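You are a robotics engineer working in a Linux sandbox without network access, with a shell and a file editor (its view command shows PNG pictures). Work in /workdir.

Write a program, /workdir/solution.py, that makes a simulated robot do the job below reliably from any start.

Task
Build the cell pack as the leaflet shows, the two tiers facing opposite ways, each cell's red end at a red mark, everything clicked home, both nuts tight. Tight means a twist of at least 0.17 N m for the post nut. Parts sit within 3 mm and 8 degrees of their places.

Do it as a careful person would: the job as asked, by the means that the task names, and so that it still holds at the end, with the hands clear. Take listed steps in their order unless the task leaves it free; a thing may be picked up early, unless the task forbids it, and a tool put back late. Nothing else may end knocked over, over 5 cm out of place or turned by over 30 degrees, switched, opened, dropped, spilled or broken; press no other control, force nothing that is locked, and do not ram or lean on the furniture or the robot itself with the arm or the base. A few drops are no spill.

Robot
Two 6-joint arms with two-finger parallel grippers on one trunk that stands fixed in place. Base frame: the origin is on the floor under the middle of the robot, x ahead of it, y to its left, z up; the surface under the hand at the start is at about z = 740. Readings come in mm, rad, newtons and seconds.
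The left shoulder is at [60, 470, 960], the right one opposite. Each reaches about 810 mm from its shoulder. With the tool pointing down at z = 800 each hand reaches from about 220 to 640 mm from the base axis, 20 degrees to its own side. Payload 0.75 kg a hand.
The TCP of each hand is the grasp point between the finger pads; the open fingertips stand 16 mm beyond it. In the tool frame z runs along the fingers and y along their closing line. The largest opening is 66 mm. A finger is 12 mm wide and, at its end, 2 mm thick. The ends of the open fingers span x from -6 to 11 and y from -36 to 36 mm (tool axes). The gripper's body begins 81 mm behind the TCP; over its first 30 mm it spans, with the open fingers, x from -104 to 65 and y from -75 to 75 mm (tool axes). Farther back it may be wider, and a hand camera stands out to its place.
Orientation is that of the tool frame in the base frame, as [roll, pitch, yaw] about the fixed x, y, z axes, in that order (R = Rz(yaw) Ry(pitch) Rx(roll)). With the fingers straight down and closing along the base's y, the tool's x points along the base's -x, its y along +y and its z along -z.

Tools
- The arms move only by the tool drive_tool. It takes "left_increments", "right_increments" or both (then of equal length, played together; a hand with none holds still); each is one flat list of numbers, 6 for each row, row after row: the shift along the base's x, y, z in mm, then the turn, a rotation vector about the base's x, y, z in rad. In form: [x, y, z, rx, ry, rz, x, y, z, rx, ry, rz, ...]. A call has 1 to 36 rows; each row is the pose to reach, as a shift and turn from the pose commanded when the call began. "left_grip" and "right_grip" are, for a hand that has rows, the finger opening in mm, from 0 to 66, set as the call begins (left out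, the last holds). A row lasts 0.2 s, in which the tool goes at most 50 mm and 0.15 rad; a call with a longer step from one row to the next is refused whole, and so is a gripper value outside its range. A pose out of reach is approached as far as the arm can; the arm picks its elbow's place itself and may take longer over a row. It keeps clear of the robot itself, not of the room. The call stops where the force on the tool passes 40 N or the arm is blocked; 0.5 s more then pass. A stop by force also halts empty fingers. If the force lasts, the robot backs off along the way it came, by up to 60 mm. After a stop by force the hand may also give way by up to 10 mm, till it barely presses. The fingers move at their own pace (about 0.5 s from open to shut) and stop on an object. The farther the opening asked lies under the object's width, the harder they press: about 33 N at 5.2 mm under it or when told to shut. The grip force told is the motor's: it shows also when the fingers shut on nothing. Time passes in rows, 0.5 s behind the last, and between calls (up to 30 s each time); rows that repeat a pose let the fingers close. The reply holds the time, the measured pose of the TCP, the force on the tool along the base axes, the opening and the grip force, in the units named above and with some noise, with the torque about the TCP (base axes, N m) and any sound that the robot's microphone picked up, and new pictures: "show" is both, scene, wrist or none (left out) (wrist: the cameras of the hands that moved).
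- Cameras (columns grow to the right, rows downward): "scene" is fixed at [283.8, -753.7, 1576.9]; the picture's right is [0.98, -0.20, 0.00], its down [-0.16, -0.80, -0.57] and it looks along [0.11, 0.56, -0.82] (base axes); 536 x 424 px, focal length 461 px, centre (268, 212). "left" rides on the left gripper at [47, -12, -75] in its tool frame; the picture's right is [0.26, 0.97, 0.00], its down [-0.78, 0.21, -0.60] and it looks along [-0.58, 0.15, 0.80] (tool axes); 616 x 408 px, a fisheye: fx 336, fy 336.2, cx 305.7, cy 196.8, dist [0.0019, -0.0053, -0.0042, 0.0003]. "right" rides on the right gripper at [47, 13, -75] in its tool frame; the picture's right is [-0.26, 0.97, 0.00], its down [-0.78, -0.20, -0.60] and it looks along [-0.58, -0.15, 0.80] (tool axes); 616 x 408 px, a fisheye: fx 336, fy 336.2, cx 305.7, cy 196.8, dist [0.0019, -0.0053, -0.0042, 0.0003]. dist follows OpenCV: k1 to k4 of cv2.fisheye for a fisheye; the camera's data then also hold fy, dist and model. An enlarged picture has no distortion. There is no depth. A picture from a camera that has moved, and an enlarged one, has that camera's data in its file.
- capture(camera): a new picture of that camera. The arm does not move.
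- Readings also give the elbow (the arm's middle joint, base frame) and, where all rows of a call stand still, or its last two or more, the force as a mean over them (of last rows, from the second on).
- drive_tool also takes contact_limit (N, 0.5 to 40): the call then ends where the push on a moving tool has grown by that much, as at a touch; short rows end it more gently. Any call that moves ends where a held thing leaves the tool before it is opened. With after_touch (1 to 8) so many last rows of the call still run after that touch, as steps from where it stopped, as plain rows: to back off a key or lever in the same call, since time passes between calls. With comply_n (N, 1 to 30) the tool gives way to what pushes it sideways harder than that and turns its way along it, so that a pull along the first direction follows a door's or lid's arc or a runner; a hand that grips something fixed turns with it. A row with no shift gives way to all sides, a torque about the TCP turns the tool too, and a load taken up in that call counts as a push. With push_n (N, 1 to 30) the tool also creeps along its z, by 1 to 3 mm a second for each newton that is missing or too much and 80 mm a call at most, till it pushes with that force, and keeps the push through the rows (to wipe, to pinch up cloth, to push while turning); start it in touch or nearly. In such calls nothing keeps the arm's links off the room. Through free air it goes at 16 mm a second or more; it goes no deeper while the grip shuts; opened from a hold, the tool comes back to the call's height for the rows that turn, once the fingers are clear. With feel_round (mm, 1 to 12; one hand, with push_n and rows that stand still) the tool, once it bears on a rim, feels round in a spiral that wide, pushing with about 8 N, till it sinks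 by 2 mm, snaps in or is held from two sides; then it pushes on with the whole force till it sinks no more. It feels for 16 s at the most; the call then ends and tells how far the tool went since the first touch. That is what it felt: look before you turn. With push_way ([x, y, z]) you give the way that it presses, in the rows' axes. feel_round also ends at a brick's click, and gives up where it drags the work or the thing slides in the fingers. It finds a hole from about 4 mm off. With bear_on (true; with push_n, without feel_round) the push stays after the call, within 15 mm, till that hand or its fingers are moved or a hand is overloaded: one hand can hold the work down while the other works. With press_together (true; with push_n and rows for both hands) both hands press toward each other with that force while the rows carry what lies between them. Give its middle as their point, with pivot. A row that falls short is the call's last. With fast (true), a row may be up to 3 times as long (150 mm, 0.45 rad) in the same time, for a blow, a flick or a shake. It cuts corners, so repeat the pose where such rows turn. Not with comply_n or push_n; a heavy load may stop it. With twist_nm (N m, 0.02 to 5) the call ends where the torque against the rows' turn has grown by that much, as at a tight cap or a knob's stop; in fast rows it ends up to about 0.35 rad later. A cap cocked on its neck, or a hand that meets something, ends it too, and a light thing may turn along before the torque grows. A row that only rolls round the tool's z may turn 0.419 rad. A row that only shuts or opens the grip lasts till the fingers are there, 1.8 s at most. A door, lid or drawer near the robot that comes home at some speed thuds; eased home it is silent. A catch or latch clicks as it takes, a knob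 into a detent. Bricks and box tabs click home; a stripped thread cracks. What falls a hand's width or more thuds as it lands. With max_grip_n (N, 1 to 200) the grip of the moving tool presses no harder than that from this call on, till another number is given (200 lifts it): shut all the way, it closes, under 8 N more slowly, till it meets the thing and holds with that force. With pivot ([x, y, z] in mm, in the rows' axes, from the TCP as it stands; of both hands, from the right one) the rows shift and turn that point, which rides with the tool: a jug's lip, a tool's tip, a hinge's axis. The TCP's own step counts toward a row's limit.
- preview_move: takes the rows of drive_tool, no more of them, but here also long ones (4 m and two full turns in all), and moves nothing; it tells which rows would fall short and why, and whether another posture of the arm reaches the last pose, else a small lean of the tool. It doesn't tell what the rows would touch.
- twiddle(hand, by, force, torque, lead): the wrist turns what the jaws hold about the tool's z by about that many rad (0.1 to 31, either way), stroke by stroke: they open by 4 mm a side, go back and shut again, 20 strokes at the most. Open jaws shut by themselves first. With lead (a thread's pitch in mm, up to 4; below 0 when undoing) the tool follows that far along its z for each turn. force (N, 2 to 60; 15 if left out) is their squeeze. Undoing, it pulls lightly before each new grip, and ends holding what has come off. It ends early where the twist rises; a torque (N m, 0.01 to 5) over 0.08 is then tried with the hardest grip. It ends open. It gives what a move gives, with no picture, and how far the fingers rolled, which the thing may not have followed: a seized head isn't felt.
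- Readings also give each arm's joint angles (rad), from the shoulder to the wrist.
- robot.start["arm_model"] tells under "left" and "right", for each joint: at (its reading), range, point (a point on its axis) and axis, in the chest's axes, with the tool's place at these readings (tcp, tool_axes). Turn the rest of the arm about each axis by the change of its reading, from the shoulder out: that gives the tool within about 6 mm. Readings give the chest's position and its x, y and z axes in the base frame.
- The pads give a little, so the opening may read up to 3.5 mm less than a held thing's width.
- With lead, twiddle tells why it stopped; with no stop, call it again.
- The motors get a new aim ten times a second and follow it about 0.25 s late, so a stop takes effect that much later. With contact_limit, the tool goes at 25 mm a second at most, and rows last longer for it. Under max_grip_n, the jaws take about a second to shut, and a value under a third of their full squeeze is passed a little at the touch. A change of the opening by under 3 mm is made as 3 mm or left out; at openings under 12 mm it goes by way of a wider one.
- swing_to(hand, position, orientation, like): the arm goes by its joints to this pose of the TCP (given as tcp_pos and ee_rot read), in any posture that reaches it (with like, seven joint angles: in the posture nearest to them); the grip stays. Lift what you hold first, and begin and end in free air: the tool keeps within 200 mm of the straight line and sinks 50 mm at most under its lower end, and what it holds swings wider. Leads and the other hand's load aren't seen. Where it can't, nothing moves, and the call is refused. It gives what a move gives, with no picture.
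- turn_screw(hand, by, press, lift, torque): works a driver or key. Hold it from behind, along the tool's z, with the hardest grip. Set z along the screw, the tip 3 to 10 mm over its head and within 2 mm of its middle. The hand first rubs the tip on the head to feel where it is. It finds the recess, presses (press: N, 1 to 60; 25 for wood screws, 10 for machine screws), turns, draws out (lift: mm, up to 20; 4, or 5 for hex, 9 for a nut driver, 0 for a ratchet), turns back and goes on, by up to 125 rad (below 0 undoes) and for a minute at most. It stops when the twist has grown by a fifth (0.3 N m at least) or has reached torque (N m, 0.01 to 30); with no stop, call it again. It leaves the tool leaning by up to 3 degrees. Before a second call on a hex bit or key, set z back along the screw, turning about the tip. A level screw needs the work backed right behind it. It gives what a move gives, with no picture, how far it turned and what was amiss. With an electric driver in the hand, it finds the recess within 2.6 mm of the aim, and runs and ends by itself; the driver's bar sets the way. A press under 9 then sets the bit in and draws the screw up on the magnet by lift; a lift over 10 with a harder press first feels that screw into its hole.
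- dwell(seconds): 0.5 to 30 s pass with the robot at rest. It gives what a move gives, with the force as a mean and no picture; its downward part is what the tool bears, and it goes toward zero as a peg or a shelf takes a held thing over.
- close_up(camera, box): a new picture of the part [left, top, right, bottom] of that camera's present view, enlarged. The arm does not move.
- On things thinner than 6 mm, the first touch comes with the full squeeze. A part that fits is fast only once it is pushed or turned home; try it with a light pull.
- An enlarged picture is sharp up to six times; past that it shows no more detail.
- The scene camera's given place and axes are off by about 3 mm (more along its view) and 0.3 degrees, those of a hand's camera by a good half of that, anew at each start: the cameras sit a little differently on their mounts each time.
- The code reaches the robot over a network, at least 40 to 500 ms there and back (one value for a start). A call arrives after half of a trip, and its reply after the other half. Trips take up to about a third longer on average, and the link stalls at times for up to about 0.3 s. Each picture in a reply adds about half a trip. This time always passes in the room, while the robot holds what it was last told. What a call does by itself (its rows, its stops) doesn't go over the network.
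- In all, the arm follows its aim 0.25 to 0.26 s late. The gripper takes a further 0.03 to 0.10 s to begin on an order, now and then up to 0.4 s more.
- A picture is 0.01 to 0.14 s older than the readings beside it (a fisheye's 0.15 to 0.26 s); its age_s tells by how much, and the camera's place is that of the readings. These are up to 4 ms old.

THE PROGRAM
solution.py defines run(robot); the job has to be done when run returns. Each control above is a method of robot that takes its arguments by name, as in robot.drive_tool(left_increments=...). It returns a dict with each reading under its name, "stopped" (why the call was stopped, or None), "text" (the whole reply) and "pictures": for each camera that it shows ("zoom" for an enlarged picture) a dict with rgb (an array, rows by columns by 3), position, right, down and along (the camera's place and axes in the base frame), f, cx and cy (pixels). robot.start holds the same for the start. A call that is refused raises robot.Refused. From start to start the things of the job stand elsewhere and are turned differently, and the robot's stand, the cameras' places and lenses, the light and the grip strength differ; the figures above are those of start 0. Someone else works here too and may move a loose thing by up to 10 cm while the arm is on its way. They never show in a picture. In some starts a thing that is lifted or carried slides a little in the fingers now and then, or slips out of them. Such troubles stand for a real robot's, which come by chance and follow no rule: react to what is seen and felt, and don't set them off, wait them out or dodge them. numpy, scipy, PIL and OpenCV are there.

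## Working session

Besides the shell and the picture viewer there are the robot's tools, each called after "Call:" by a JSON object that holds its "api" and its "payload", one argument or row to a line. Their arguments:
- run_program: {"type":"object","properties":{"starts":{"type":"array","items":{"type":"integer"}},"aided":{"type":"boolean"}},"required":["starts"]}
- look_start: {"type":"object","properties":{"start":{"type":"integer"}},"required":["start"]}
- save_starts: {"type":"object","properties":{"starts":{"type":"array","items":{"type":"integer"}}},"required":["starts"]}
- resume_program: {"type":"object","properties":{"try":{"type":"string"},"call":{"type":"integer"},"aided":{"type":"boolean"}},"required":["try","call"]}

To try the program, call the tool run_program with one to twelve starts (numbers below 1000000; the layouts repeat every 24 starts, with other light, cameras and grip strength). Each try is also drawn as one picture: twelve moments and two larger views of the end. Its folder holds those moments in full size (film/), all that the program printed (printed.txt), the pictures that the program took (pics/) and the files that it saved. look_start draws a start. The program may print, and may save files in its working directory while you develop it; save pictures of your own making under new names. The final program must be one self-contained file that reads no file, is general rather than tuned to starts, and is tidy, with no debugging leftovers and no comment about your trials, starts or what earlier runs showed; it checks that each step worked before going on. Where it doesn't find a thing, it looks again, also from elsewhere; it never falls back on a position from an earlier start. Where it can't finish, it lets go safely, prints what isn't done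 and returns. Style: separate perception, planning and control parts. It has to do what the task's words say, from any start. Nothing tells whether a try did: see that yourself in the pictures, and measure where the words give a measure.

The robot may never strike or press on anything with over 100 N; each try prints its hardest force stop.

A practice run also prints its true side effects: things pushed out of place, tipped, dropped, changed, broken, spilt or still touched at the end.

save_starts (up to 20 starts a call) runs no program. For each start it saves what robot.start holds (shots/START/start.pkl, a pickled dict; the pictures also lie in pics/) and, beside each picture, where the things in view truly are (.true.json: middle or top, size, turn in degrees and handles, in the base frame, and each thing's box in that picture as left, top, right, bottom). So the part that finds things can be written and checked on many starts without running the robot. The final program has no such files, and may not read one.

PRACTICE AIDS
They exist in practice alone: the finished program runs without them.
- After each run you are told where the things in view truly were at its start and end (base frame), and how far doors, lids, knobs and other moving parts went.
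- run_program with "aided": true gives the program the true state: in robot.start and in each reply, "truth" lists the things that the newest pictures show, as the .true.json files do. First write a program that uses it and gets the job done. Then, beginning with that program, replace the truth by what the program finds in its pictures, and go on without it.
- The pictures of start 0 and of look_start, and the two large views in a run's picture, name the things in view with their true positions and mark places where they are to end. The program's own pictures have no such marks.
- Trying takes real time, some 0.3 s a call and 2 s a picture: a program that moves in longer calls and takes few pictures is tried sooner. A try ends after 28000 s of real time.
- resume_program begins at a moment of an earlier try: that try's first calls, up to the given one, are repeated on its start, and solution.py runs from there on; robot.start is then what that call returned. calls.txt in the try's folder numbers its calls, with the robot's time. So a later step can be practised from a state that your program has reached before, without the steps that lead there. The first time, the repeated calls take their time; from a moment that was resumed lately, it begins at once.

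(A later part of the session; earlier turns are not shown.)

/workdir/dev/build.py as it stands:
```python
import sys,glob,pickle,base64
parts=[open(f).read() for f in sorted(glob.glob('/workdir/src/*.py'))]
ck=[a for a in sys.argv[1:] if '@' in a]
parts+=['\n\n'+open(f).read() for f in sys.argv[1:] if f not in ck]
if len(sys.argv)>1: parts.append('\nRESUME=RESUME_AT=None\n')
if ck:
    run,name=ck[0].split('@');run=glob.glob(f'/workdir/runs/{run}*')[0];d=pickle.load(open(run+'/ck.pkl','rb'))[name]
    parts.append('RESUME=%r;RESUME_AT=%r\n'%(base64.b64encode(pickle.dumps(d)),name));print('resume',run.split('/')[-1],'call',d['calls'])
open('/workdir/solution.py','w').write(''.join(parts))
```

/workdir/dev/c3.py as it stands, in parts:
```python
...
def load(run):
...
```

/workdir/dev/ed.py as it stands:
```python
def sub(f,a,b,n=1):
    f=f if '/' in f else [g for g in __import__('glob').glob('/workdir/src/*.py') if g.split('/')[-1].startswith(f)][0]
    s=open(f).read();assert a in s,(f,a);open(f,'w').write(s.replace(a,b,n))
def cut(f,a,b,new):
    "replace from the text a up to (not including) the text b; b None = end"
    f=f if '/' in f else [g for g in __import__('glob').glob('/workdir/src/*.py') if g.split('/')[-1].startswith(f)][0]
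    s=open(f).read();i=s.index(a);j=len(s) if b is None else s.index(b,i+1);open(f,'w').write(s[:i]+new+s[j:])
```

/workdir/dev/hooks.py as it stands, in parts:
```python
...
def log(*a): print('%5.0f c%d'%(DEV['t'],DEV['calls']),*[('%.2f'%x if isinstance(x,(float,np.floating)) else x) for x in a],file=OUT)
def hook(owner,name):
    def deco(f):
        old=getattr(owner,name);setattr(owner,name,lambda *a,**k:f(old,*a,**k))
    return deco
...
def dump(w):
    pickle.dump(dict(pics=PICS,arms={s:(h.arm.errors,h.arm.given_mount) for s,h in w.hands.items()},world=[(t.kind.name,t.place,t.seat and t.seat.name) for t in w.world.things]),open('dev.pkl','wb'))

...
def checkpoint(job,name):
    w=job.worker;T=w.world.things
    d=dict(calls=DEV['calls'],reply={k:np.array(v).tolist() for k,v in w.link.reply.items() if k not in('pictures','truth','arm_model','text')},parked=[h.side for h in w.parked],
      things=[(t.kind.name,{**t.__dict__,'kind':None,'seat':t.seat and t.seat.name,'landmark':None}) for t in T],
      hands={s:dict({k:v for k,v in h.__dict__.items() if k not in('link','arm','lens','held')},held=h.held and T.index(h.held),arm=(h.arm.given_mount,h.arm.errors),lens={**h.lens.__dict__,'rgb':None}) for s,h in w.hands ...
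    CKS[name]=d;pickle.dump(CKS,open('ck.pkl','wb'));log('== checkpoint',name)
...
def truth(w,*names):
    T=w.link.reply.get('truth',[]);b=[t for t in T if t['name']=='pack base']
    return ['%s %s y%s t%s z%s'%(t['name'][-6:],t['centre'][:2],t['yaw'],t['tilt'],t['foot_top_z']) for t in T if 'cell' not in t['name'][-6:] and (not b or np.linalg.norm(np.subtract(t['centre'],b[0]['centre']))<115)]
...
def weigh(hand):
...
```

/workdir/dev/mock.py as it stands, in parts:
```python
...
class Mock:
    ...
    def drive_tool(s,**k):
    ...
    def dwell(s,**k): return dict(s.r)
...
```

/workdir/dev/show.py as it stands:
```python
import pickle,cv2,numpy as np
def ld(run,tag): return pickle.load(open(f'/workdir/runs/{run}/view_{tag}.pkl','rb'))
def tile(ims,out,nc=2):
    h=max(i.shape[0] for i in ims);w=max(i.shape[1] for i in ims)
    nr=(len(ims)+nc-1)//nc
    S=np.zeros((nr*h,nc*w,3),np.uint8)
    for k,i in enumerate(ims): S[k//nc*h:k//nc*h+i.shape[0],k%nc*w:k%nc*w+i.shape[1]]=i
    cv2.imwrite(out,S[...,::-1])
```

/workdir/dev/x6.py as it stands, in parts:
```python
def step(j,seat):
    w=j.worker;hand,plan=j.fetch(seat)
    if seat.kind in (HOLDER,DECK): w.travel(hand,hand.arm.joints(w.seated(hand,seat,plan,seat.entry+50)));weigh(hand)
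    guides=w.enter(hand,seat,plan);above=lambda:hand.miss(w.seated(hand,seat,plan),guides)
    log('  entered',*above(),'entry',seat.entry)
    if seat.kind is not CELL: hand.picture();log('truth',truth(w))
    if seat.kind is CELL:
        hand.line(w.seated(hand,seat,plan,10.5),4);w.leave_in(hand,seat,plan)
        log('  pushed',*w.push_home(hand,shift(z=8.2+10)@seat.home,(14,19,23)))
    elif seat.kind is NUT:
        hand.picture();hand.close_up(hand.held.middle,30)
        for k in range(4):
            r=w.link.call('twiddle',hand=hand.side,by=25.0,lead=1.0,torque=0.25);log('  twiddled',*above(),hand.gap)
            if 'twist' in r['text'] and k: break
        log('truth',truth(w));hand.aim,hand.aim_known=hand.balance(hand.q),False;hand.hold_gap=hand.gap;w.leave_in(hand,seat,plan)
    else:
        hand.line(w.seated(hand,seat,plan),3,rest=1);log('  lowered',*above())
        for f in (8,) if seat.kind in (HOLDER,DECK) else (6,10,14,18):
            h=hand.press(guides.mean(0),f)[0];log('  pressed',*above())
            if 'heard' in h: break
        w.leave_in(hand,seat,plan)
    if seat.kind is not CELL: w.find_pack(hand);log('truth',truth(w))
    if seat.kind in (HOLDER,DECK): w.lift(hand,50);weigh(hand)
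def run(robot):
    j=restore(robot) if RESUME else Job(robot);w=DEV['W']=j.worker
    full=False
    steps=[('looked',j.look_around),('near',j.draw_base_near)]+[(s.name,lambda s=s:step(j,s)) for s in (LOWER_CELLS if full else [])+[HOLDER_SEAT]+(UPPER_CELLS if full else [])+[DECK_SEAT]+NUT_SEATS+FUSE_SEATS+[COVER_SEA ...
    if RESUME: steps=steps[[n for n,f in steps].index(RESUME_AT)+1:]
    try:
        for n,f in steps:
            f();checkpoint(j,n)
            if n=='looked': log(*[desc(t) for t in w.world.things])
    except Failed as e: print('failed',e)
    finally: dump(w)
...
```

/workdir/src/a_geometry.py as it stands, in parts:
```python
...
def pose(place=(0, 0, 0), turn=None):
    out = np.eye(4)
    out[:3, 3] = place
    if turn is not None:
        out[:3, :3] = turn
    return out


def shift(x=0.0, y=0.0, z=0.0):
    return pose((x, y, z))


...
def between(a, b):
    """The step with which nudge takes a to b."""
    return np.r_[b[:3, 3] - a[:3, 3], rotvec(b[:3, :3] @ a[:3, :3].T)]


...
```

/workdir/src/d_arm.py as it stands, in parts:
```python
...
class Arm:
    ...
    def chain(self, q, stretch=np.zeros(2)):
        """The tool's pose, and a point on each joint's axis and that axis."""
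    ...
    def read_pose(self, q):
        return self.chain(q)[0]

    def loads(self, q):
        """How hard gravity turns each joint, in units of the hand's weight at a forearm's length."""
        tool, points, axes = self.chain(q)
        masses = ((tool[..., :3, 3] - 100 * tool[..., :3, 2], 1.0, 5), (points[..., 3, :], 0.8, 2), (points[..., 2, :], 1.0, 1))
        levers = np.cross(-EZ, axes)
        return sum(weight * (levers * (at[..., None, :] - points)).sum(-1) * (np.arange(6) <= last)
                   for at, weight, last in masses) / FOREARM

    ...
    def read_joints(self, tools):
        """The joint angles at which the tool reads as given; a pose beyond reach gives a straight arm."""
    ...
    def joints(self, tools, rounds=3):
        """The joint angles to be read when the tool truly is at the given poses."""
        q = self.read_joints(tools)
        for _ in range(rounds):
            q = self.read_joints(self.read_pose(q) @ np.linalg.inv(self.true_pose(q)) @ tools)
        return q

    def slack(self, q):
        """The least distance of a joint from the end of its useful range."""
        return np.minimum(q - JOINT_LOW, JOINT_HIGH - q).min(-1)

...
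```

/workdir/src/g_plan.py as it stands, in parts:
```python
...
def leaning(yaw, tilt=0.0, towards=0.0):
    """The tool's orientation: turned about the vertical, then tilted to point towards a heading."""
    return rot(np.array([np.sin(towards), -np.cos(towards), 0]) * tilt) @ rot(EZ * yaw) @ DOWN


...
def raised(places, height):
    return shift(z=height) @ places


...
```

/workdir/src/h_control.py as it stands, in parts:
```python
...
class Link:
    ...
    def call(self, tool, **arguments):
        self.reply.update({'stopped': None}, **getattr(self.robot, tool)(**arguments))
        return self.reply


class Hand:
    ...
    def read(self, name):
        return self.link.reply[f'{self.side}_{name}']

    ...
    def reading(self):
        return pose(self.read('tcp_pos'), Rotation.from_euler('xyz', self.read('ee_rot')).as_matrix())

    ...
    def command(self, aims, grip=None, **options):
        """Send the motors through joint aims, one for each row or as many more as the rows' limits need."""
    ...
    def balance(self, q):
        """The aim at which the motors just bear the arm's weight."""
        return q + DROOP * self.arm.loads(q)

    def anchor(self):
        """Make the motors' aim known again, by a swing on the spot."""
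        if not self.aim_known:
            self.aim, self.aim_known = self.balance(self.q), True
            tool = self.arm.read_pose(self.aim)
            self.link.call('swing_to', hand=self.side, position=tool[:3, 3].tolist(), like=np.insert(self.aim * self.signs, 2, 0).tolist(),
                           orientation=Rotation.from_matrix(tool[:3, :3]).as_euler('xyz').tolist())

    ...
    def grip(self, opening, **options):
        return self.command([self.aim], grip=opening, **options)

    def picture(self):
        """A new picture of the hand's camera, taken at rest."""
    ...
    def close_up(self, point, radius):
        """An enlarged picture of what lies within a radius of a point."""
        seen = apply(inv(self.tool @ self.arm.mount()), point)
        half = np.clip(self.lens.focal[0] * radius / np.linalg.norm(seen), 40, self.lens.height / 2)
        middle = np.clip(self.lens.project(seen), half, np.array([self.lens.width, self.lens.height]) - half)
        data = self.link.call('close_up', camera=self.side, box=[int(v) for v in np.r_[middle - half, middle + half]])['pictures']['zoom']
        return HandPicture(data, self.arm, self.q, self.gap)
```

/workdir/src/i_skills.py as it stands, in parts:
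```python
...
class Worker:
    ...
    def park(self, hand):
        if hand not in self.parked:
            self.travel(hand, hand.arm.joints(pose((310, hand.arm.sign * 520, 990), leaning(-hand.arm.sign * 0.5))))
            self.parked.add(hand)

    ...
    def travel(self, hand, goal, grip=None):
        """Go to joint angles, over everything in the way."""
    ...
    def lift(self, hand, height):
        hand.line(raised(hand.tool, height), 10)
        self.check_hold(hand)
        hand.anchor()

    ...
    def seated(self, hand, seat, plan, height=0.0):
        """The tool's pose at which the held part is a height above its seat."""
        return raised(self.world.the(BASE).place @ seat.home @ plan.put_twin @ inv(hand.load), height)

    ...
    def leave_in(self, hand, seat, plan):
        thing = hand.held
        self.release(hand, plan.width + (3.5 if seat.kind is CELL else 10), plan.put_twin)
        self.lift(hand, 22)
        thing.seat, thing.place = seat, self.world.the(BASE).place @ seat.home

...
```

Call:
{"api": "resume_program", "payload": {
  "try": "024_start9",
  "call": 255,
  "aided": true
}}

```text
start 9: the program ran to its end; ended at 647 s after 7 calls; force stops 0; side effects: pack nut0 is still touched; picture: runs/025_start9/film.png
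truly, at the start (base frame, mm): pack base middle [528.0, -42.0, 782.0], turned -89.0 degrees; upper cell holder middle [526.0, 228.0, 761.0], turned 91.0 degrees; fuse deck middle [535.0, -312.0, 767.0], turned -89.0 degrees; lithium cell middle [381.0, 95.0, 759.0], turned -132.0 degrees; lithium cell middle [377.0, 169.0, 759.0], turned -89.0 degrees; lithium cell middle [262.0, 222.0, 749.0], turned 132.0 degrees; lithium cell middle [316.0, 274.0, 759.0], turned -57.0 degrees; lithium cell middle [319.0, 414.0, 749.0], turned -89.0 degrees; lithium cell middle [408.0, 303.0, 759.0], turned 91.0 degrees; lithium cell middle [384.0, -219.0, 759.0], turned 91.0 degrees; lithium cell middle [384.0, -257.0, 759.0], turned -89.0 degrees; lithium cell middle [385.0, -295.0, 759.0], turned -89.0 degrees; lithium cell middle [386.0, -333.0, 759.0], turned -89.0 degrees; lithium cell middle [386.0, -371.0, 759.0], turned 91.0 degrees; lithium cell middle [449.0, -440.0, 759.0], turned 162.0 degrees; post nut middle [409.0, -63.0, 758.0], turned -30.0 degrees
truly, at the end (base frame, mm): pack base middle [492.0, 5.0, 782.0], turned -89.0 degrees; upper cell holder middle [494.0, 5.0, 791.0], turned 91.0 degrees; fuse deck middle [494.0, 5.0, 812.0], turned -89.0 degrees; lithium cell middle [381.0, 95.0, 759.0], turned -132.0 degrees; lithium cell middle [377.0, 169.0, 759.0], turned -89.0 degrees; lithium cell middle [262.0, 222.0, 749.0], turned 132.0 degrees; lithium cell middle [316.0, 274.0, 759.0], turned -57.0 degrees; lithium cell middle [319.0, 414.0, 749.0], turned -89.0 degrees; lithium cell middle [408.0, 303.0, 759.0], turned 91.0 degrees; lithium cell middle [384.0, -219.0, 759.0], turned 91.0 degrees; lithium cell middle [384.0, -257.0, 759.0], turned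 -89.0 degrees; lithium cell middle [385.0, -295.0, 759.0], turned -89.0 degrees; lithium cell middle [386.0, -333.0, 759.0], turned -89.0 degrees; lithium cell middle [386.0, -371.0, 759.0], turned 91.0 degrees; lithium cell middle [449.0, -440.0, 759.0], turned 162.0 degrees; post nut middle [493.0, 104.0, 821.0], turned 77.0 degrees
dwell 592.1 [0.7  0.93 0.   0.83 0.02 1.41 1.4 ] [490.7 103.3 835.2] 21.8 [-10.4, 9.0, 4.9] [-0.33, -0.38, 0.02] []
tw 598.5 [0.69 0.99 0.   0.72 0.02 1.47 0.39] [496.7 101.  832.3] 35.3 [-1.5, 1.8, 2.9] [0.2, 0.3, -0.06] ['fingers rolled: 0.995', 'strokes: 1']
tw 606.4 [ 0.7   0.99  0.    0.74  0.02  1.47 -1.1 ] [494.2 101.9 829.6] 35.5 [-6.4, 5.8, -0.9] [-0.17, -0.24, -0.04] ['fingers rolled: 1.501', 'strokes: 2']
tw 614.2 [ 0.69  0.98  0.    0.75  0.02  1.46 -2.6 ] [493.5 104.  828.3] 35.5 [1.8, -0.8, 0.2] [0.12, 0.17, 0.04] ['fingers rolled: 1.501', 'strokes: 2']
tw 641.0 [ 0.69  0.97  0.    0.78  0.02  1.44 -2.89] [493.  105.1 826.5] 21.6 [1.6, -2.3, 1.2] [0.09, 0.06, 0.02] ['fingers rolled: 0.052', 'strokes: 3', 'stopped: the arm has no room for the strokes']
back 646.4 [ 0.7   0.92  0.    0.88 -0.01  1.33 -0.09] [495.3 103.5 826. ] 21.0 [-2.9, 2.3, -0.5] [-0.43, -0.21, -0.03] []
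```

```bash
cd /workdir; cat dev/v.py; grep 'c90 fuse' runs/024_start0/log.txt; grep -n 'c14[0-7]' runs/024_start0/log.txt | cut -c1-250; python3 dev/v.py 024_start0 115 116 138 139
```

```text
# usage: v.py run call [call...]  : pictures (nearest at or before call; -1 = last) with the world as believed right after
exec(open('/workdir/dev/lib.py').read())
ims=[];raw='raw' in sys.argv;a=[x for x in sys.argv[1:] if x!='raw']
for x in a:
    if '_' in x: A,pics,W=loadrun(x,False);continue
    k=len(pics)+int(x) if int(x)<0 else max(i for i,p in enumerate(pics) if p.number<=int(x))
    p=pics[k];w=mkworld(pics[k+1].world) if k+1<len(pics) and pics[k+1].number==p.number+1 else mkworld(p.world)
    s=616/p.width if p.dist is not None else 408/p.height
    im=cv2.resize(p.rgb,None,fx=s,fy=s,interpolation=cv2.INTER_AREA) if raw else draw(p,w,s)
    cv2.putText(im,str(p.number),(5,20),0,.6,(255,0,255),2);ims.append(im)
tile(ims,'v/a.png',min(len(ims),3 if max(i.shape[1] for i in ims)<500 else 2))
  246 c90 fuse(524 -390 760 y-0 e0) base(525 -119 759 y-0 e0) uppe(527 151 751 y180 e0) mat(481 -119 745 y-0 e0) cell(426 289 749 y-55 e33) cell(338 281 759 y-121 e42) cell(385 133 760 y179 e58) cell(445 86 759 y105 e37) plug(444 16 755 y-65 e14) gree(299 -61 745 y-137 e16) nut(355 -238 762 y-0 e19) nut(404 -210 763 y-0 e27) cell(336 16 759 y101 e32) cell(366 -331 759 y-0 e46) cell(365 -408 759 y-0 e42) cell(297 -498 749 y-92 e30) cell(448 -454 759 y-103 e28) cell(263 -400 749 y122 e55) cell(298 -298 749 y-12 e28) cove(383 -13 763 y-100 e0)
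52:  369 c147   grasp miss [ 3.41  3.36 49.93  0.8  -1.36  0.01] gap 22.00 0.00
```

View /workdir/v/a.png

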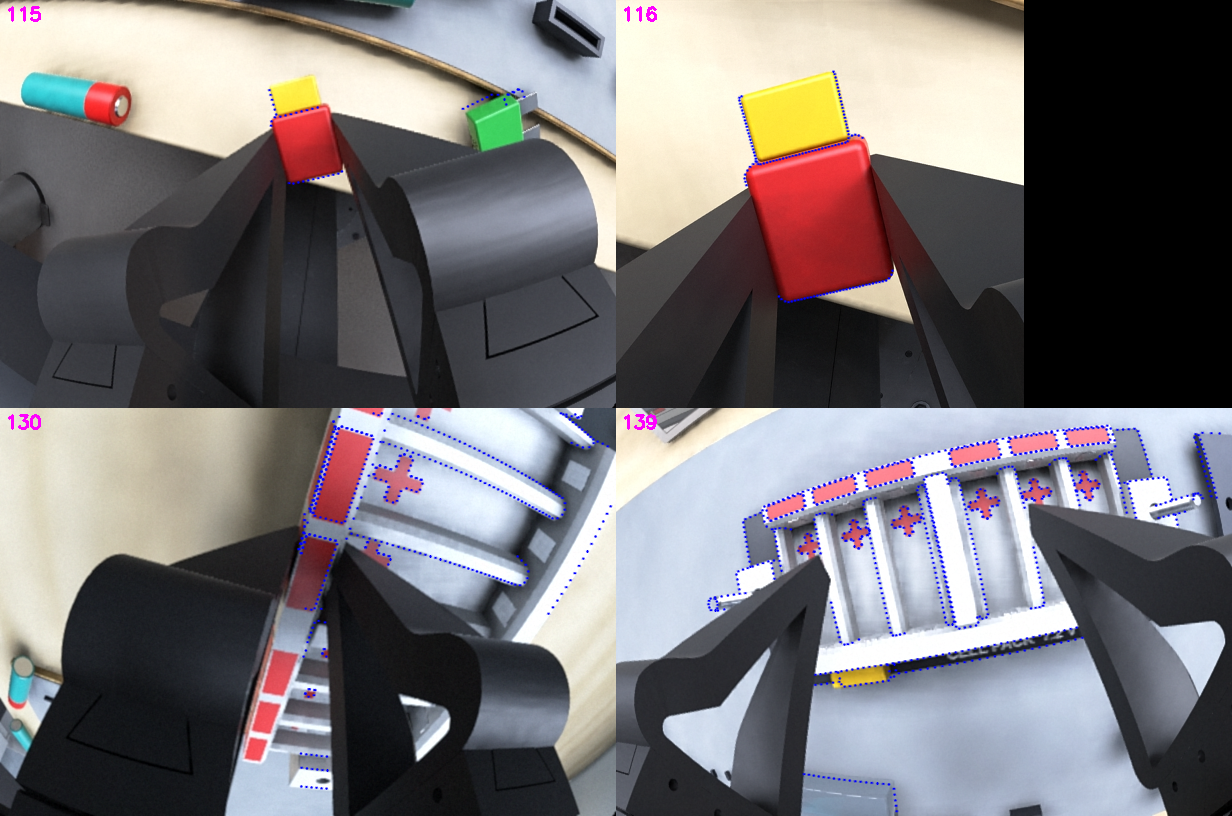

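```bash
cd /workdir; sed -n 110,121p runs/024_start0/calls.txt | tr '\n' ';'; cat > solution.py <<'EOF'
import numpy as np
from scipy.spatial.transform import Rotation as R
np.set_printoptions(precision=2,suppress=True,linewidth=200)
def run(robot):
    r=robot.dwell(seconds=0.5);print(r['right_tcp_pos'],r['right_ee_rot'],r['right_joint angles'],r['right_force'])
    rows=np.ravel([[0,0,-6*k,0,0,0] for k in range(1,7)]).tolist()
    p=robot.preview_move(right_increments=rows);print(list(p),p['text'])
    r=robot.drive_tool(right_increments=rows);print([l for l in r['text'].split('\n') if not l.startswith('left')],list(r))
    for d in ([-100,0,30],[-60,0,100],[100,0,0],[0,-200,0],[400,0,0]):
        p=robot.preview_move(right_increments=d+[0,0,0]);print(d,p['text'])
EOF
```

```text
110 292.9 s close_up;111 295.8 s drive_tool;112 297.0 s drive_tool;113 298.6 s drive_tool;114 301.4 s drive_tool;115 302.4 s drive_tool;116 302.8 s close_up;117 304.9 s drive_tool;118 306.7 s drive_tool;119 307.7 s drive_tool;120 309.7 s drive_tool;121 311.6 s drive_tool;
```

Call:
{"api": "resume_program", "payload": {
  "try": "024_start0",
  "call": 116
}}

```text
start 0: the program ran to its end; ended at 308 s after 8 calls; force stops 0; side effects: pack link is still touched; pack link does not stay where it was left; picture: runs/026_start0/film.png
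truly, at the start (base frame, mm): pack base middle [520.0, -122.0, 782.0], turned -91.0 degrees; upper cell holder middle [527.0, 148.0, 761.0], turned 89.0 degrees; fuse deck middle [519.0, -392.0, 767.0], turned -91.0 degrees; lithium cell middle [333.0, 23.0, 759.0], turned 10.0 degrees; lithium cell middle [442.0, 91.0, 759.0], turned 15.0 degrees; lithium cell middle [377.0, 131.0, 759.0], turned 89.0 degrees; lithium cell middle [266.0, 127.0, 749.0], turned 0.0 degrees; lithium cell middle [334.0, 272.0, 759.0], turned 149.0 degrees; lithium cell middle [427.0, 278.0, 759.0], turned -144.0 degrees; lithium cell middle [308.0, -295.0, 759.0], turned -87.0 degrees; lithium cell middle [370.0, -332.0, 759.0], turned -91.0 degrees; lithium cell middle [255.0, -393.0, 749.0], turned 32.0 degrees; lithium cell middle [369.0, -408.0, 759.0], turned -91.0 degrees; lithium cell middle [441.0, -463.0, 759.0], turned 166.0 degrees; lithium cell middle [291.0, -506.0, 749.0], turned 177.0 degrees; post nut middle [401.0, -210.0, 758.0], turned 174.0 degrees
truly, at the end (base frame, mm): pack base middle [520.0, -122.0, 782.0], turned -91.0 degrees; upper cell holder middle [527.0, 148.0, 761.0], turned 89.0 degrees; fuse deck middle [519.0, -392.0, 767.0], turned -91.0 degrees; lithium cell middle [333.0, 23.0, 759.0], turned 10.0 degrees; lithium cell middle [449.0, 190.0, 759.0], turned 0.0 degrees; lithium cell middle [377.0, 131.0, 759.0], turned 89.0 degrees; lithium cell middle [266.0, 127.0, 749.0], turned 0.0 degrees; lithium cell middle [334.0, 272.0, 759.0], turned 149.0 degrees; lithium cell middle [427.0, 278.0, 759.0], turned -144.0 degrees; lithium cell middle [308.0, -295.0, 759.0], turned -87.0 degrees; lithium cell middle [370.0, -332.0, 759.0], turned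 -91.0 degrees; lithium cell middle [255.0, -393.0, 749.0], turned 32.0 degrees; lithium cell middle [369.0, -408.0, 759.0], turned -91.0 degrees; lithium cell middle [441.0, -463.0, 759.0], turned 166.0 degrees; lithium cell middle [291.0, -506.0, 749.0], turned 177.0 degrees; post nut middle [401.0, -210.0, 758.0], turned 174.0 degrees
[277.2, 0.1, 792.0] [-3.136, -0.234, 0.499] [1.194, 0.675, 0.0, 1.501, -0.206, 0.792, -2.316] [3.4, 11.1, -4.4]
['stopped', 'text', 'every row is in reach', 'pictures'] every row is in reach
['t: 306.6', 'right_tcp_pos: [278.5, 6.9, 775.3]', 'right_ee_rot: [-3.112, -0.26, 0.495]', 'right_force: [0.7, 1.4, 3.9]', 'right_wrist_torque: [-0.25, 0.12, -0.06]', 'right_finger_gap: 15.8', 'right_grip_force: 33.3', 'right_joint angles: [1.196, 0.71, 0.0, 1.504, -0.222, 0.717, -2.293]', 'right_elbow: [148.1, -246.0, 1148.0]', "right joints allow a turn about the tool's z of: [5.236, -0.698]", 'chest position: [-0.0, -0.1, 959.9]', 'chest axes: [[1.0, 0.0, 0.0], [0.0, 1.0, 0.0], [0.0, 0.0, 1.0]]'] ['stopped', 'text', 't', 'left_tcp_pos', 'left_ee_rot', 'left_force', 'left_wrist_torque', 'left_finger_gap', 'left_grip_force', 'left_joint angles', 'left_elbow', 'right_tcp_pos', 'right_ee_rot', 'right_force', 'right_wrist_torque', 'right_finger_gap', 'right_grip_force', 'right_joint angles', 'right_elbow', "right joints allow a turn about the tool's z of", 'chest position', 'chest axes', 'pictures']
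[-100, 0, 30] right hand would fall short: row 1 (row 1: the arm would meet the robot's body; short by 49.0 mm and 0.0 rad; no clear posture reaches the last pose from here)
[-60, 0, 100] every row is in reach
[100, 0, 0] every row is in reach
[0, -200, 0] every row is in reach
[400, 0, 0] right hand would fall short: row 1 (row 1: joint 2 at its end (1 is at the shoulder); short by 173.0 mm and 0.0 rad; no clear posture reaches the last pose from here)
```

```bash
cd /workdir; cat > /tmp/e.py <<'EOF'
import sys;sys.path.insert(0,'dev')
from ed import *
sub('dev/x6.py',"""
    if seat.kind in (HOLDER,DECK): w.travel(hand,hand.arm.joints(w.seated(hand,seat,plan,seat.entry+50)));weigh(hand)
    ""","\n    ")
sub('dev/x6.py',"""
    if seat.kind in (HOLDER,DECK): w.lift(hand,50);weigh(hand)""","")
cut('dev/x6.py',"        hand.picture();hand.close_up(hand.held.middle,30)","    else:","""        checkpoint(j,'on post');screw(w,hand,seat,plan,above);w.leave_in(hand,seat,plan)
""")
cut('dev/x6.py',"def run(robot)","def run(robot)"[:0]+"\n    j=restore","""def screw(w,hand,seat,plan,above):
    def tz(): return np.array(hand.read('wrist_torque'))@hand.reading[:3,2]
    def roll(to,step,**o):
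        c=DEV['calls'];n=int(abs(to-hand.aim[5])/step)+1;ax=hand.arm.read_pose(hand.aim)[:3,2];a=to-hand.aim[5];wait=3 if 'grip' in o else 0
        if 'grip' in o: o[hand.side+'_grip']=o.pop('grip')
        r=w.link.call('drive_tool',**{hand.side+'_increments':np.ravel([np.r_[0,0,0,ax*a*k/n] for k in [0]*wait+list(range(1,n+1))]).tolist()},**o)
        hand.aim=hand.aim+np.eye(6)[5]*a
        if r['stopped']: hand.aim,hand.aim_known=hand.balance(hand.q),False
        log('  roll',to,'q6',hand.q[5],'miss',*above(),'tz %.3f'%tz(),'F',hand.read('force'),'gap',hand.gap,hand.read('grip_force'),[t[-30:] for t in truth(w) if 'nut' in t]);return r['stopped']
    def bear(share):
        q=hand.q;hand.command([hand.balance(q)+SHOULDER*share*(SLIDING+LOADED_FRICTION*hand.arm.loads(q))])
    bear(1.0);roll(-2.8,0.4,show='wrist')
    for k in range(9):
        if k: hand.grip(0,max_grip_n=14.0);bear(1.0)
        if roll(2.8,0.3,twist_nm=0.09,show='wrist'): break
        bear(0);roll(-2.8,0.4,grip=34.0)
    hand.anchor();hand.grip(34.0);roll(-1.0,0.4);hand.grip(0,max_grip_n=200.0)
    for k in range(16): roll(hand.aim[5]+(0.04 if k<10 else 0.15),0.05)
    hand.hold_gap=hand.gap
def run(robot):""")
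EOF
python3 /tmp/e.py; cat >> dev/hooks.py <<'EOF'
TRACE=[]
@hook(Hand,'command')
def _(old,self,*a,**k):
    r=old(self,*a,**k);TRACE.append((DEV['calls'],self.side,self.aim.copy(),self.q,np.r_[self.read('force'),self.read('wrist_torque')],self.held and self.held.kind.name,np.array(a[0])));return r
EOF
sed -i "s/pickle.dump(dict(pics=PICS,/pickle.dump(dict(trace=TRACE,pics=PICS,/" dev/hooks.py
sed -i "s/    full=False/    full=False;stop='near'/; s/            f();checkpoint(j,n)/            f();checkpoint(j,n)\n            if n==stop: break/" dev/x6.py
python3 dev/build.py dev/hooks.py dev/x6.py 024_start0@looked; python3 -c "import ast;ast.parse(open('solution.py').read())"
```

```text
resume 024_start0 call 90
```

Call:
{"api": "resume_program", "payload": {
  "try": "024_start0",
  "call": 90
}}

```text
start 0: the program ran to its end; ended at 369 s after 57 calls; force stops 0; side effects: none; picture: runs/027_start0/film.png
truly, at the start (base frame, mm): pack base middle [520.0, -122.0, 782.0], turned -91.0 degrees; upper cell holder middle [527.0, 148.0, 761.0], turned 89.0 degrees; fuse deck middle [519.0, -392.0, 767.0], turned -91.0 degrees; lithium cell middle [333.0, 23.0, 759.0], turned 10.0 degrees; lithium cell middle [442.0, 91.0, 759.0], turned 15.0 degrees; lithium cell middle [377.0, 131.0, 759.0], turned 89.0 degrees; lithium cell middle [266.0, 127.0, 749.0], turned 0.0 degrees; lithium cell middle [334.0, 272.0, 759.0], turned 149.0 degrees; lithium cell middle [427.0, 278.0, 759.0], turned -144.0 degrees; lithium cell middle [308.0, -295.0, 759.0], turned -87.0 degrees; lithium cell middle [370.0, -332.0, 759.0], turned -91.0 degrees; lithium cell middle [255.0, -393.0, 749.0], turned 32.0 degrees; lithium cell middle [369.0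, -408.0, 759.0], turned -91.0 degrees; lithium cell middle [441.0, -463.0, 759.0], turned 166.0 degrees; lithium cell middle [291.0, -506.0, 749.0], turned 177.0 degrees; post nut middle [401.0, -210.0, 758.0], turned 174.0 degrees
truly, at the end (base frame, mm): pack base middle [520.0, -122.0, 782.0], turned -91.0 degrees; upper cell holder middle [557.0, 417.0, 751.0], turned 89.0 degrees; fuse deck middle [519.0, -392.0, 767.0], turned -91.0 degrees; lithium cell middle [333.0, 23.0, 759.0], turned 10.0 degrees; lithium cell middle [449.0, 190.0, 759.0], turned 0.0 degrees; lithium cell middle [266.0, 127.0, 749.0], turned 0.0 degrees; lithium cell middle [334.0, 272.0, 759.0], turned 149.0 degrees; lithium cell middle [427.0, 278.0, 759.0], turned -144.0 degrees; lithium cell middle [308.0, -295.0, 759.0], turned -87.0 degrees; lithium cell middle [370.0, -332.0, 759.0], turned -91.0 degrees; lithium cell middle [255.0, -393.0, 749.0], turned 32.0 degrees; lithium cell middle [369.0, -408.0, 759.0], turned -91.0 degrees; lithium cell middle [441.0, -463.0, 759.0], turned 166.0 degrees; lithium cell middle [291.0, -506.0, 749.0], turned 177.0 degrees; post nut middle [401.0, -210.0, 758.0], turned 174.0 degrees; post nut middle [351.0, -239.0, 758.0], turned -91.0 degrees
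failed the fingers did not get hold of the base
```

```bash
cd /workdir; cat > dev/tr.py <<'EOF'
exec(open('/workdir/dev/lib.py').read())
D=pickle.load(open(glob.glob(f'/workdir/runs/{sys.argv[1]}*')[0]+'/dev.pkl','rb'));lo,hi=int(sys.argv[2]),int(sys.argv[3])
np.set_printoptions(precision=0,suppress=True,linewidth=200,formatter={'float':lambda x:'%5.0f'%x})
for c,s,aim,q,w,held,aims in D['trace']:
    if lo<=c<=hi:
        a=Arm(s,np.eye(4));t,o,ax=a.chain(q);tau=-(np.cross(ax,t[:3,3]-o)@w[:3]/1000+ax@w[3:])
        print(c,s[0],'lead',(aim-q-DROOP*a.loads(q))*1000,'tau/K',tau/STIFFNESS*1000,'q',q*100,len(aims),'slack %.2f'%a.slack(aims).min(),(held or '')[:4])
EOF
python3 dev/tr.py 027 104 122;python3 dev/tr.py 027 135 147
```

```text
104 l lead [   -1    -0     1     2    -3    -3] tau/K [    1    -1     1    -1     9    -0] q [  -63    70   153     3    91  -220] 1 slack 0.55 
105 l lead [   -1   -21    -2     2    -0    -3] tau/K [    0   -15    -9     4     1     1] q [  -63    63   151     2    99  -220] 5 slack 0.59 
106 l lead [   -0   -17     7    -0     8     2] tau/K [    3     1    14     8    56     1] q [   18   -30   213     3   131    68] 19 slack 0.66 
108 r lead [   -0    20    -4     2     2    -4] tau/K [    4   -13   -26    -0  -103    -1] q [   93    95    93   -11   102  -260] 27 slack 0.28 
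109 r lead [   -1    20    -2     2     1    -3] tau/K [   -1    -9   -23    -7   -93    -1] q [   93    95    93   -11   102  -260] 1 slack 0.28 
111 r lead [   -1    29    -5    -2     5     3] tau/K [   -1     7    -2    -4   -33    -0] q [   94   102    92   -14    99  -257] 9 slack 0.21 
112 r lead [   -2   -16    -3     5     2    -0] tau/K [   -0    -4     5    -1    31    -0] q [   94   102    92   -15    99  -256] 2 slack 0.25 
113 r lead [   -3   -15    -2     0     2    -0] tau/K [    2     2     5     6    17     1] q [   94   102    92   -15    99  -256] 1 slack 0.25 
114 r lead [   -0   -17    -9     3    10    -2] tau/K [   -2    -7     4    -2    44    -0] q [   94    98    92   -14   102  -257] 4 slack 0.27 plug
115 r lead [    2   -19     8     3    -2    -0] tau/K [   -3    -0    19     1    69    -1] q [  119    68   149   -22    79  -231] 9 slack 0.32 plug
116 r lead [    1   -19     7     3    -3    -1] tau/K [   -1    -0    17     4    62     0] q [  119    68   149   -22    79  -231] 1 slack 0.59 plug
118 r lead [   -4    36   -10    -5    -9     8] tau/K [   -0     4   -15   -10   -69     3] q [  119    73   149   -22    75  -231] 5 slack 0.48 plug
119 r lead [    0    54     0    -2     2     1] tau/K [    1    12     3    -2   -19     1] q [  119    73   149   -22    75  -231] 8 slack 0.46 plug
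120 r lead [    1     7    -0    -3    -7     2] tau/K [   -2   -13    -6    -5     5     0] q [  119    72   149   -22    76  -231] 1 slack 0.52 plug
121 r lead [    0     7     1     4   -10    -7] tau/K [    2    -0     1     2     2    -1] q [  119    72   149   -22    76  -230] 1 slack 0.52 
122 r lead [   -0     2     1     5     1    -3] tau/K [   -1   -16   -12    -6   -13     1] q [  119    63   148   -21    84  -233] 5 slack 0.57 
135 l lead [   -1    -0     1    -4     1    -0] tau/K [    2     3    13     4    40     0] q [   -9    68   161     4    86   147] 1 slack 0.57 
136 l lead [    0   -18    -7    -2     1     3] tau/K [    0   -13    -8     2     3     0] q [   -9    60   160     4    94   147] 5 slack 0.61 
137 l lead [    4   -19    12    -3     1     4] tau/K [    1     0    13     3    50    -0] q [   18   -30   212     3   132    67] 11 slack 0.70 
138 r lead [   -2    36     9     3    -8     1] tau/K [    3     2    -9    -5   -43    -1] q [   77    70   138   -53    76  -202] 24 slack 0.51 
139 r lead [   -3    37     8     4    -4     1] tau/K [    3     1    -7    -4   -34    -1] q [   77    70   138   -53    76  -202] 1 slack 0.51 
140 r lead [   -6    42    16    -1   -11     7] tau/K [   -1    10     8     5     8    -1] q [   76    76   139   -56    71  -197] 9 slack 0.45 
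141 r lead [   -6    42    13     6    -8     2] tau/K [    0    12    12    10    18    -2] q [   76    76   139   -57    71  -196] 1 slack 0.45 
142 r lead [   -6    42    11     7    -8    -4] tau/K [   -1     9     8     5    11    -2] q [   76    76   139   -57    70  -196] 1 slack 0.45 
143 r lead [   -6    41    12     8    -8    -4] tau/K [   -2     9     8     4    11    -1] q [   76    76   139   -57    70  -196] 1 slack 0.45 
144 r lead [   -6    41    11     8    -7    -5] tau/K [   -2     8     7     2     8    -2] q [   76    76   139   -57    70  -196] 1 slack 0.45 
145 r lead [   -6    40    10     8    -6     1] tau/K [    0     8     5     7    -0     1] q [   76    76   139   -57    70  -196] 1 slack 0.45 
146 r lead [   -6    40     9     8    -6     1] tau/K [    2     4    -1     2   -11     0] q [   76    76   139   -57    70  -196] 1 slack 0.45 
147 r lead [   -6    -2     2     7    -2    -0] tau/K [    0   -18   -14   -13   -16     0] q [   76    69   138   -52    77  -203] 3 slack 0.53 
```

```bash
cd /workdir; cat > dev/x9.py <<'EOF'
import re
def run(robot):
    j=Job(robot);w=j.worker;h=w.hands['right'];w.park(w.hands['left']);h.anchor()
    def prev(tool):
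        a=h.arm.read_pose(h.aim);q=h.arm.read_joints(tool);up=h.arm.read_joints(raised(tool,80)@np.eye(4))
        path=list(np.linspace(h.aim,up,12)[1:])+list(np.linspace(up,q,5)[1:])
        t=robot.preview_move(right_increments=np.ravel([between(a,p) for p in h.arm.read_pose(np.array(path))]).tolist())['text']
        m=re.findall(r'short by ([\d.]+) mm',t)
        return '.' if 'every row' in t else ('B' if 'body' in t else 'J' if 'joint' in t else 'X')+m[-1].split('.')[0]
    for tilt,towards,yaw in ((0,0,0),(0,0,90),(0,0,180),(0,0,-90),(15,180,30),(25,0,30),(25,90,30)):
        print('tilt',tilt,towards,'yaw',yaw)
        for x in (245,265,285,305):
            print(x,*[prev(pose((x,y,758),leaning(yaw*DEG,tilt*DEG,towards*DEG))) for y in (60,0,-60,-120,-180,-240,-300,-400,-500,-590)],end=' | ')
        print()
EOF
python3 dev/build.py dev/x9.py
```

```text
(no output)
```

Call:
{"api": "run_program", "payload": {
  "starts": [0]
}}

```text
start 0: the program ran to its end; ended at 92 s after 283 calls; force stops 0; side effects: none; picture: runs/028_start0/film.png
truly, at the start (base frame, mm): pack base middle [520.0, -122.0, 782.0], turned -91.0 degrees; upper cell holder middle [527.0, 148.0, 761.0], turned 89.0 degrees; fuse deck middle [519.0, -392.0, 767.0], turned -91.0 degrees; lithium cell middle [333.0, 23.0, 759.0], turned 10.0 degrees; lithium cell middle [442.0, 91.0, 759.0], turned 15.0 degrees; lithium cell middle [377.0, 131.0, 759.0], turned 89.0 degrees; lithium cell middle [266.0, 127.0, 749.0], turned 0.0 degrees; lithium cell middle [334.0, 272.0, 759.0], turned 149.0 degrees; lithium cell middle [427.0, 278.0, 759.0], turned -144.0 degrees; lithium cell middle [308.0, -295.0, 759.0], turned -87.0 degrees; lithium cell middle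 [370.0, -332.0, 759.0], turned -91.0 degrees; lithium cell middle [255.0, -393.0, 749.0], turned 32.0 degrees; lithium cell middle [369.0, -408.0, 759.0], turned -91.0 degrees; lithium cell middle [441.0, -463.0, 759.0], turned 166.0 degrees; lithium cell middle [291.0, -506.0, 749.0], turned 177.0 degrees; post nut middle [401.0, -210.0, 758.0], turned 174.0 degrees
truly, at the end (base frame, mm): pack base middle [520.0, -122.0, 782.0], turned -91.0 degrees; upper cell holder middle [527.0, 148.0, 761.0], turned 89.0 degrees; fuse deck middle [519.0, -392.0, 767.0], turned -91.0 degrees; lithium cell middle [333.0, 23.0, 759.0], turned 10.0 degrees; lithium cell middle [442.0, 91.0, 759.0], turned 15.0 degrees; lithium cell middle [377.0, 131.0, 759.0], turned 89.0 degrees; lithium cell middle [266.0, 127.0, 749.0], turned 0.0 degrees; lithium cell middle [334.0, 272.0, 759.0], turned 149.0 degrees; lithium cell middle [427.0, 278.0, 759.0], turned -144.0 degrees; lithium cell middle [308.0, -295.0, 759.0], turned -87.0 degrees; lithium cell middle [370.0, -332.0, 759.0], turned -91.0 degrees; lithium cell middle [255.0, -393.0, 749.0], turned 32.0 degrees; lithium cell middle [369.0, -408.0, 759.0], turned -91.0 degrees; lithium cell middle [441.0, -463.0, 759.0], turned 166.0 degrees; lithium cell middle [291.0, -506.0, 749.0], turned 177.0 degrees; post nut middle [401.0, -210.0, 758.0], turned 174.0 degrees
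tilt 0 0 yaw 0
245 . . . . . . . . . . | 265 . . . . . . . . . . | 285 . . . . . . . . . . | 305 . . . . . . . . . . | 
tilt 0 0 yaw 90
245 B5 B5 B5 B5 B5 B5 B5 B6 B9 B5 | 265 . . . . . . . . . . | 285 . . . . . . . . . . | 305 . . . . . . . . . . | 
tilt 0 0 yaw 180
245 J9 J8 J7 J5 J5 J5 J4 J2 B23 . | 265 J8 J8 J6 J5 J4 J4 J4 J2 B16 . | 285 J8 J7 J6 J5 J4 J4 J4 J2 . . | 305 J8 J7 J5 J4 J4 J3 J3 J2 . . | 
tilt 0 0 yaw -90
245 B5 B5 B5 B5 B5 B5 B5 B5 B7 B5 | 265 . . . . . . . . . . | 285 . . . . . . . . . . | 305 . . . . . . . . . . | 
tilt 15 180 yaw 30
245 . . . . . . . . . . | 265 . . . . . . . . . . | 285 . . . . . . . . . . | 305 J20 . . . . . . . . . | 
tilt 25 0 yaw 30
245 B16 B16 B16 B15 B12 B17 B18 B5 B13 B1 | 265 B10 B10 B10 B10 B9 B7 B20 B18 B4 J6 | 285 . . . . . . . . B3 J5 | 305 . . . . . . . . X5 J6 | 
tilt 25 90 yaw 30
245 . . . . . . . . . . | 265 . . . . . . . . . . | 285 . . . . . . . . . . | 305 . . . . . . . . . . |
```

```bash
cd /workdir; cat > dev/x9.py <<'EOF'
import re,pickle
def run(robot):
    j=Job(robot);w=j.worker;h=w.hands['right'];w.park(w.hands['left']);h.anchor();out=[]
    def prev(tool):
        a=h.arm.read_pose(h.aim);q=h.arm.read_joints(tool);up=h.arm.read_joints(shift(x=80,z=40)@tool)
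        path=list(np.linspace(h.aim,up,12)[1:])+list(np.linspace(up,q,5)[1:])
        t=robot.preview_move(right_increments=np.ravel([between(a,p) for p in h.arm.read_pose(np.array(path))]).tolist())['text']
        return '.' if 'every row' in t else 'B' if 'body' in t else 'J'
    for y in (-120,-450):
      for tilt,towards,yaw in ((0,0,0),(0,0,90),(0,0,130),(15,0,140),(25,0,0),(40,0,0),(20,180,130)):
        s=''
        for z in (755,775,800,840,900,980):
            lo,hi=110,350;why=''
            for k in range(6):
                x=(lo+hi)/2;r=prev(pose((x,y,z),leaning(yaw*DEG,tilt*DEG,towards*DEG)))
                if r=='.': hi=x
                else: lo=x;why=r
            s+=' %d%s'%(hi,why);out.append((why,pose((hi,y,z),leaning(yaw*DEG,tilt*DEG,towards*DEG))))
        print(y,tilt,towards,yaw,s)
    pickle.dump(out,open('guard.pkl','wb'))
EOF
python3 dev/build.py dev/x9.py
```

```text
(no output)
```

Call:
{"api": "run_program", "payload": {
  "starts": [0]
}}

```text
start 0: the program ran to its end; ended at 160 s after 507 calls; force stops 0; side effects: none; picture: runs/029_start0/film.png
truly, at the start (base frame, mm): pack base middle [520.0, -122.0, 782.0], turned -91.0 degrees; upper cell holder middle [527.0, 148.0, 761.0], turned 89.0 degrees; fuse deck middle [519.0, -392.0, 767.0], turned -91.0 degrees; lithium cell middle [333.0, 23.0, 759.0], turned 10.0 degrees; lithium cell middle [442.0, 91.0, 759.0], turned 15.0 degrees; lithium cell middle [377.0, 131.0, 759.0], turned 89.0 degrees; lithium cell middle [266.0, 127.0, 749.0], turned 0.0 degrees; lithium cell middle [334.0, 272.0, 759.0], turned 149.0 degrees; lithium cell middle [427.0, 278.0, 759.0], turned -144.0 degrees; lithium cell middle [308.0, -295.0, 759.0], turned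 -87.0 degrees; lithium cell middle [370.0, -332.0, 759.0], turned -91.0 degrees; lithium cell middle [255.0, -393.0, 749.0], turned 32.0 degrees; lithium cell middle [369.0, -408.0, 759.0], turned -91.0 degrees; lithium cell middle [441.0, -463.0, 759.0], turned 166.0 degrees; lithium cell middle [291.0, -506.0, 749.0], turned 177.0 degrees; post nut middle [401.0, -210.0, 758.0], turned 174.0 degrees
truly, at the end (base frame, mm): pack base middle [520.0, -122.0, 782.0], turned -91.0 degrees; upper cell holder middle [527.0, 148.0, 761.0], turned 89.0 degrees; fuse deck middle [519.0, -392.0, 767.0], turned -91.0 degrees; lithium cell middle [333.0, 23.0, 759.0], turned 10.0 degrees; lithium cell middle [442.0, 91.0, 759.0], turned 15.0 degrees; lithium cell middle [377.0, 131.0, 759.0], turned 89.0 degrees; lithium cell middle [266.0, 127.0, 749.0], turned 0.0 degrees; lithium cell middle [334.0, 272.0, 759.0], turned 149.0 degrees; lithium cell middle [427.0, 278.0, 759.0], turned -144.0 degrees; lithium cell middle [308.0, -295.0, 759.0], turned -87.0 degrees; lithium cell middle [370.0, -332.0, 759.0], turned -91.0 degrees; lithium cell middle [255.0, -393.0, 749.0], turned 32.0 degrees; lithium cell middle [369.0, -408.0, 759.0], turned -91.0 degrees; lithium cell middle [441.0, -463.0, 759.0], turned 166.0 degrees; lithium cell middle [291.0, -506.0, 749.0], turned 177.0 degrees; post nut middle [401.0, -210.0, 758.0], turned 174.0 degrees
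-120 0 0 0  237B 203B 196B 188B 113 113
-120 0 0 90  252B 237B 233B 215B 113 113
-120 0 0 130  245B 237B 233B 207B 113 113
-120 15 0 140  293B 256B 245B 207B 113 113
-120 25 0 0  271B 271B 222B 185B 113 113
-120 40 0 0  282B 278B 278B 185B 113 113
-120 20 180 130  218B 218B 215B 203B 113 113
-450 0 0 0  237B 233B 226B 196B 173B 113
-450 0 0 90  252B 245B 241B 222B 196B 121B
-450 0 0 130  245B 237B 237B 222B 188B 117B
-450 15 0 140  297B 278B 267B 237B 192B 136B
-450 25 0 0  286J 271B 263B 252B 196B 147B
-450 40 0 0  350J 350J 316J 271B 218B 188B
-450 20 180 130  218B 218B 215B 203B 185B 113
```

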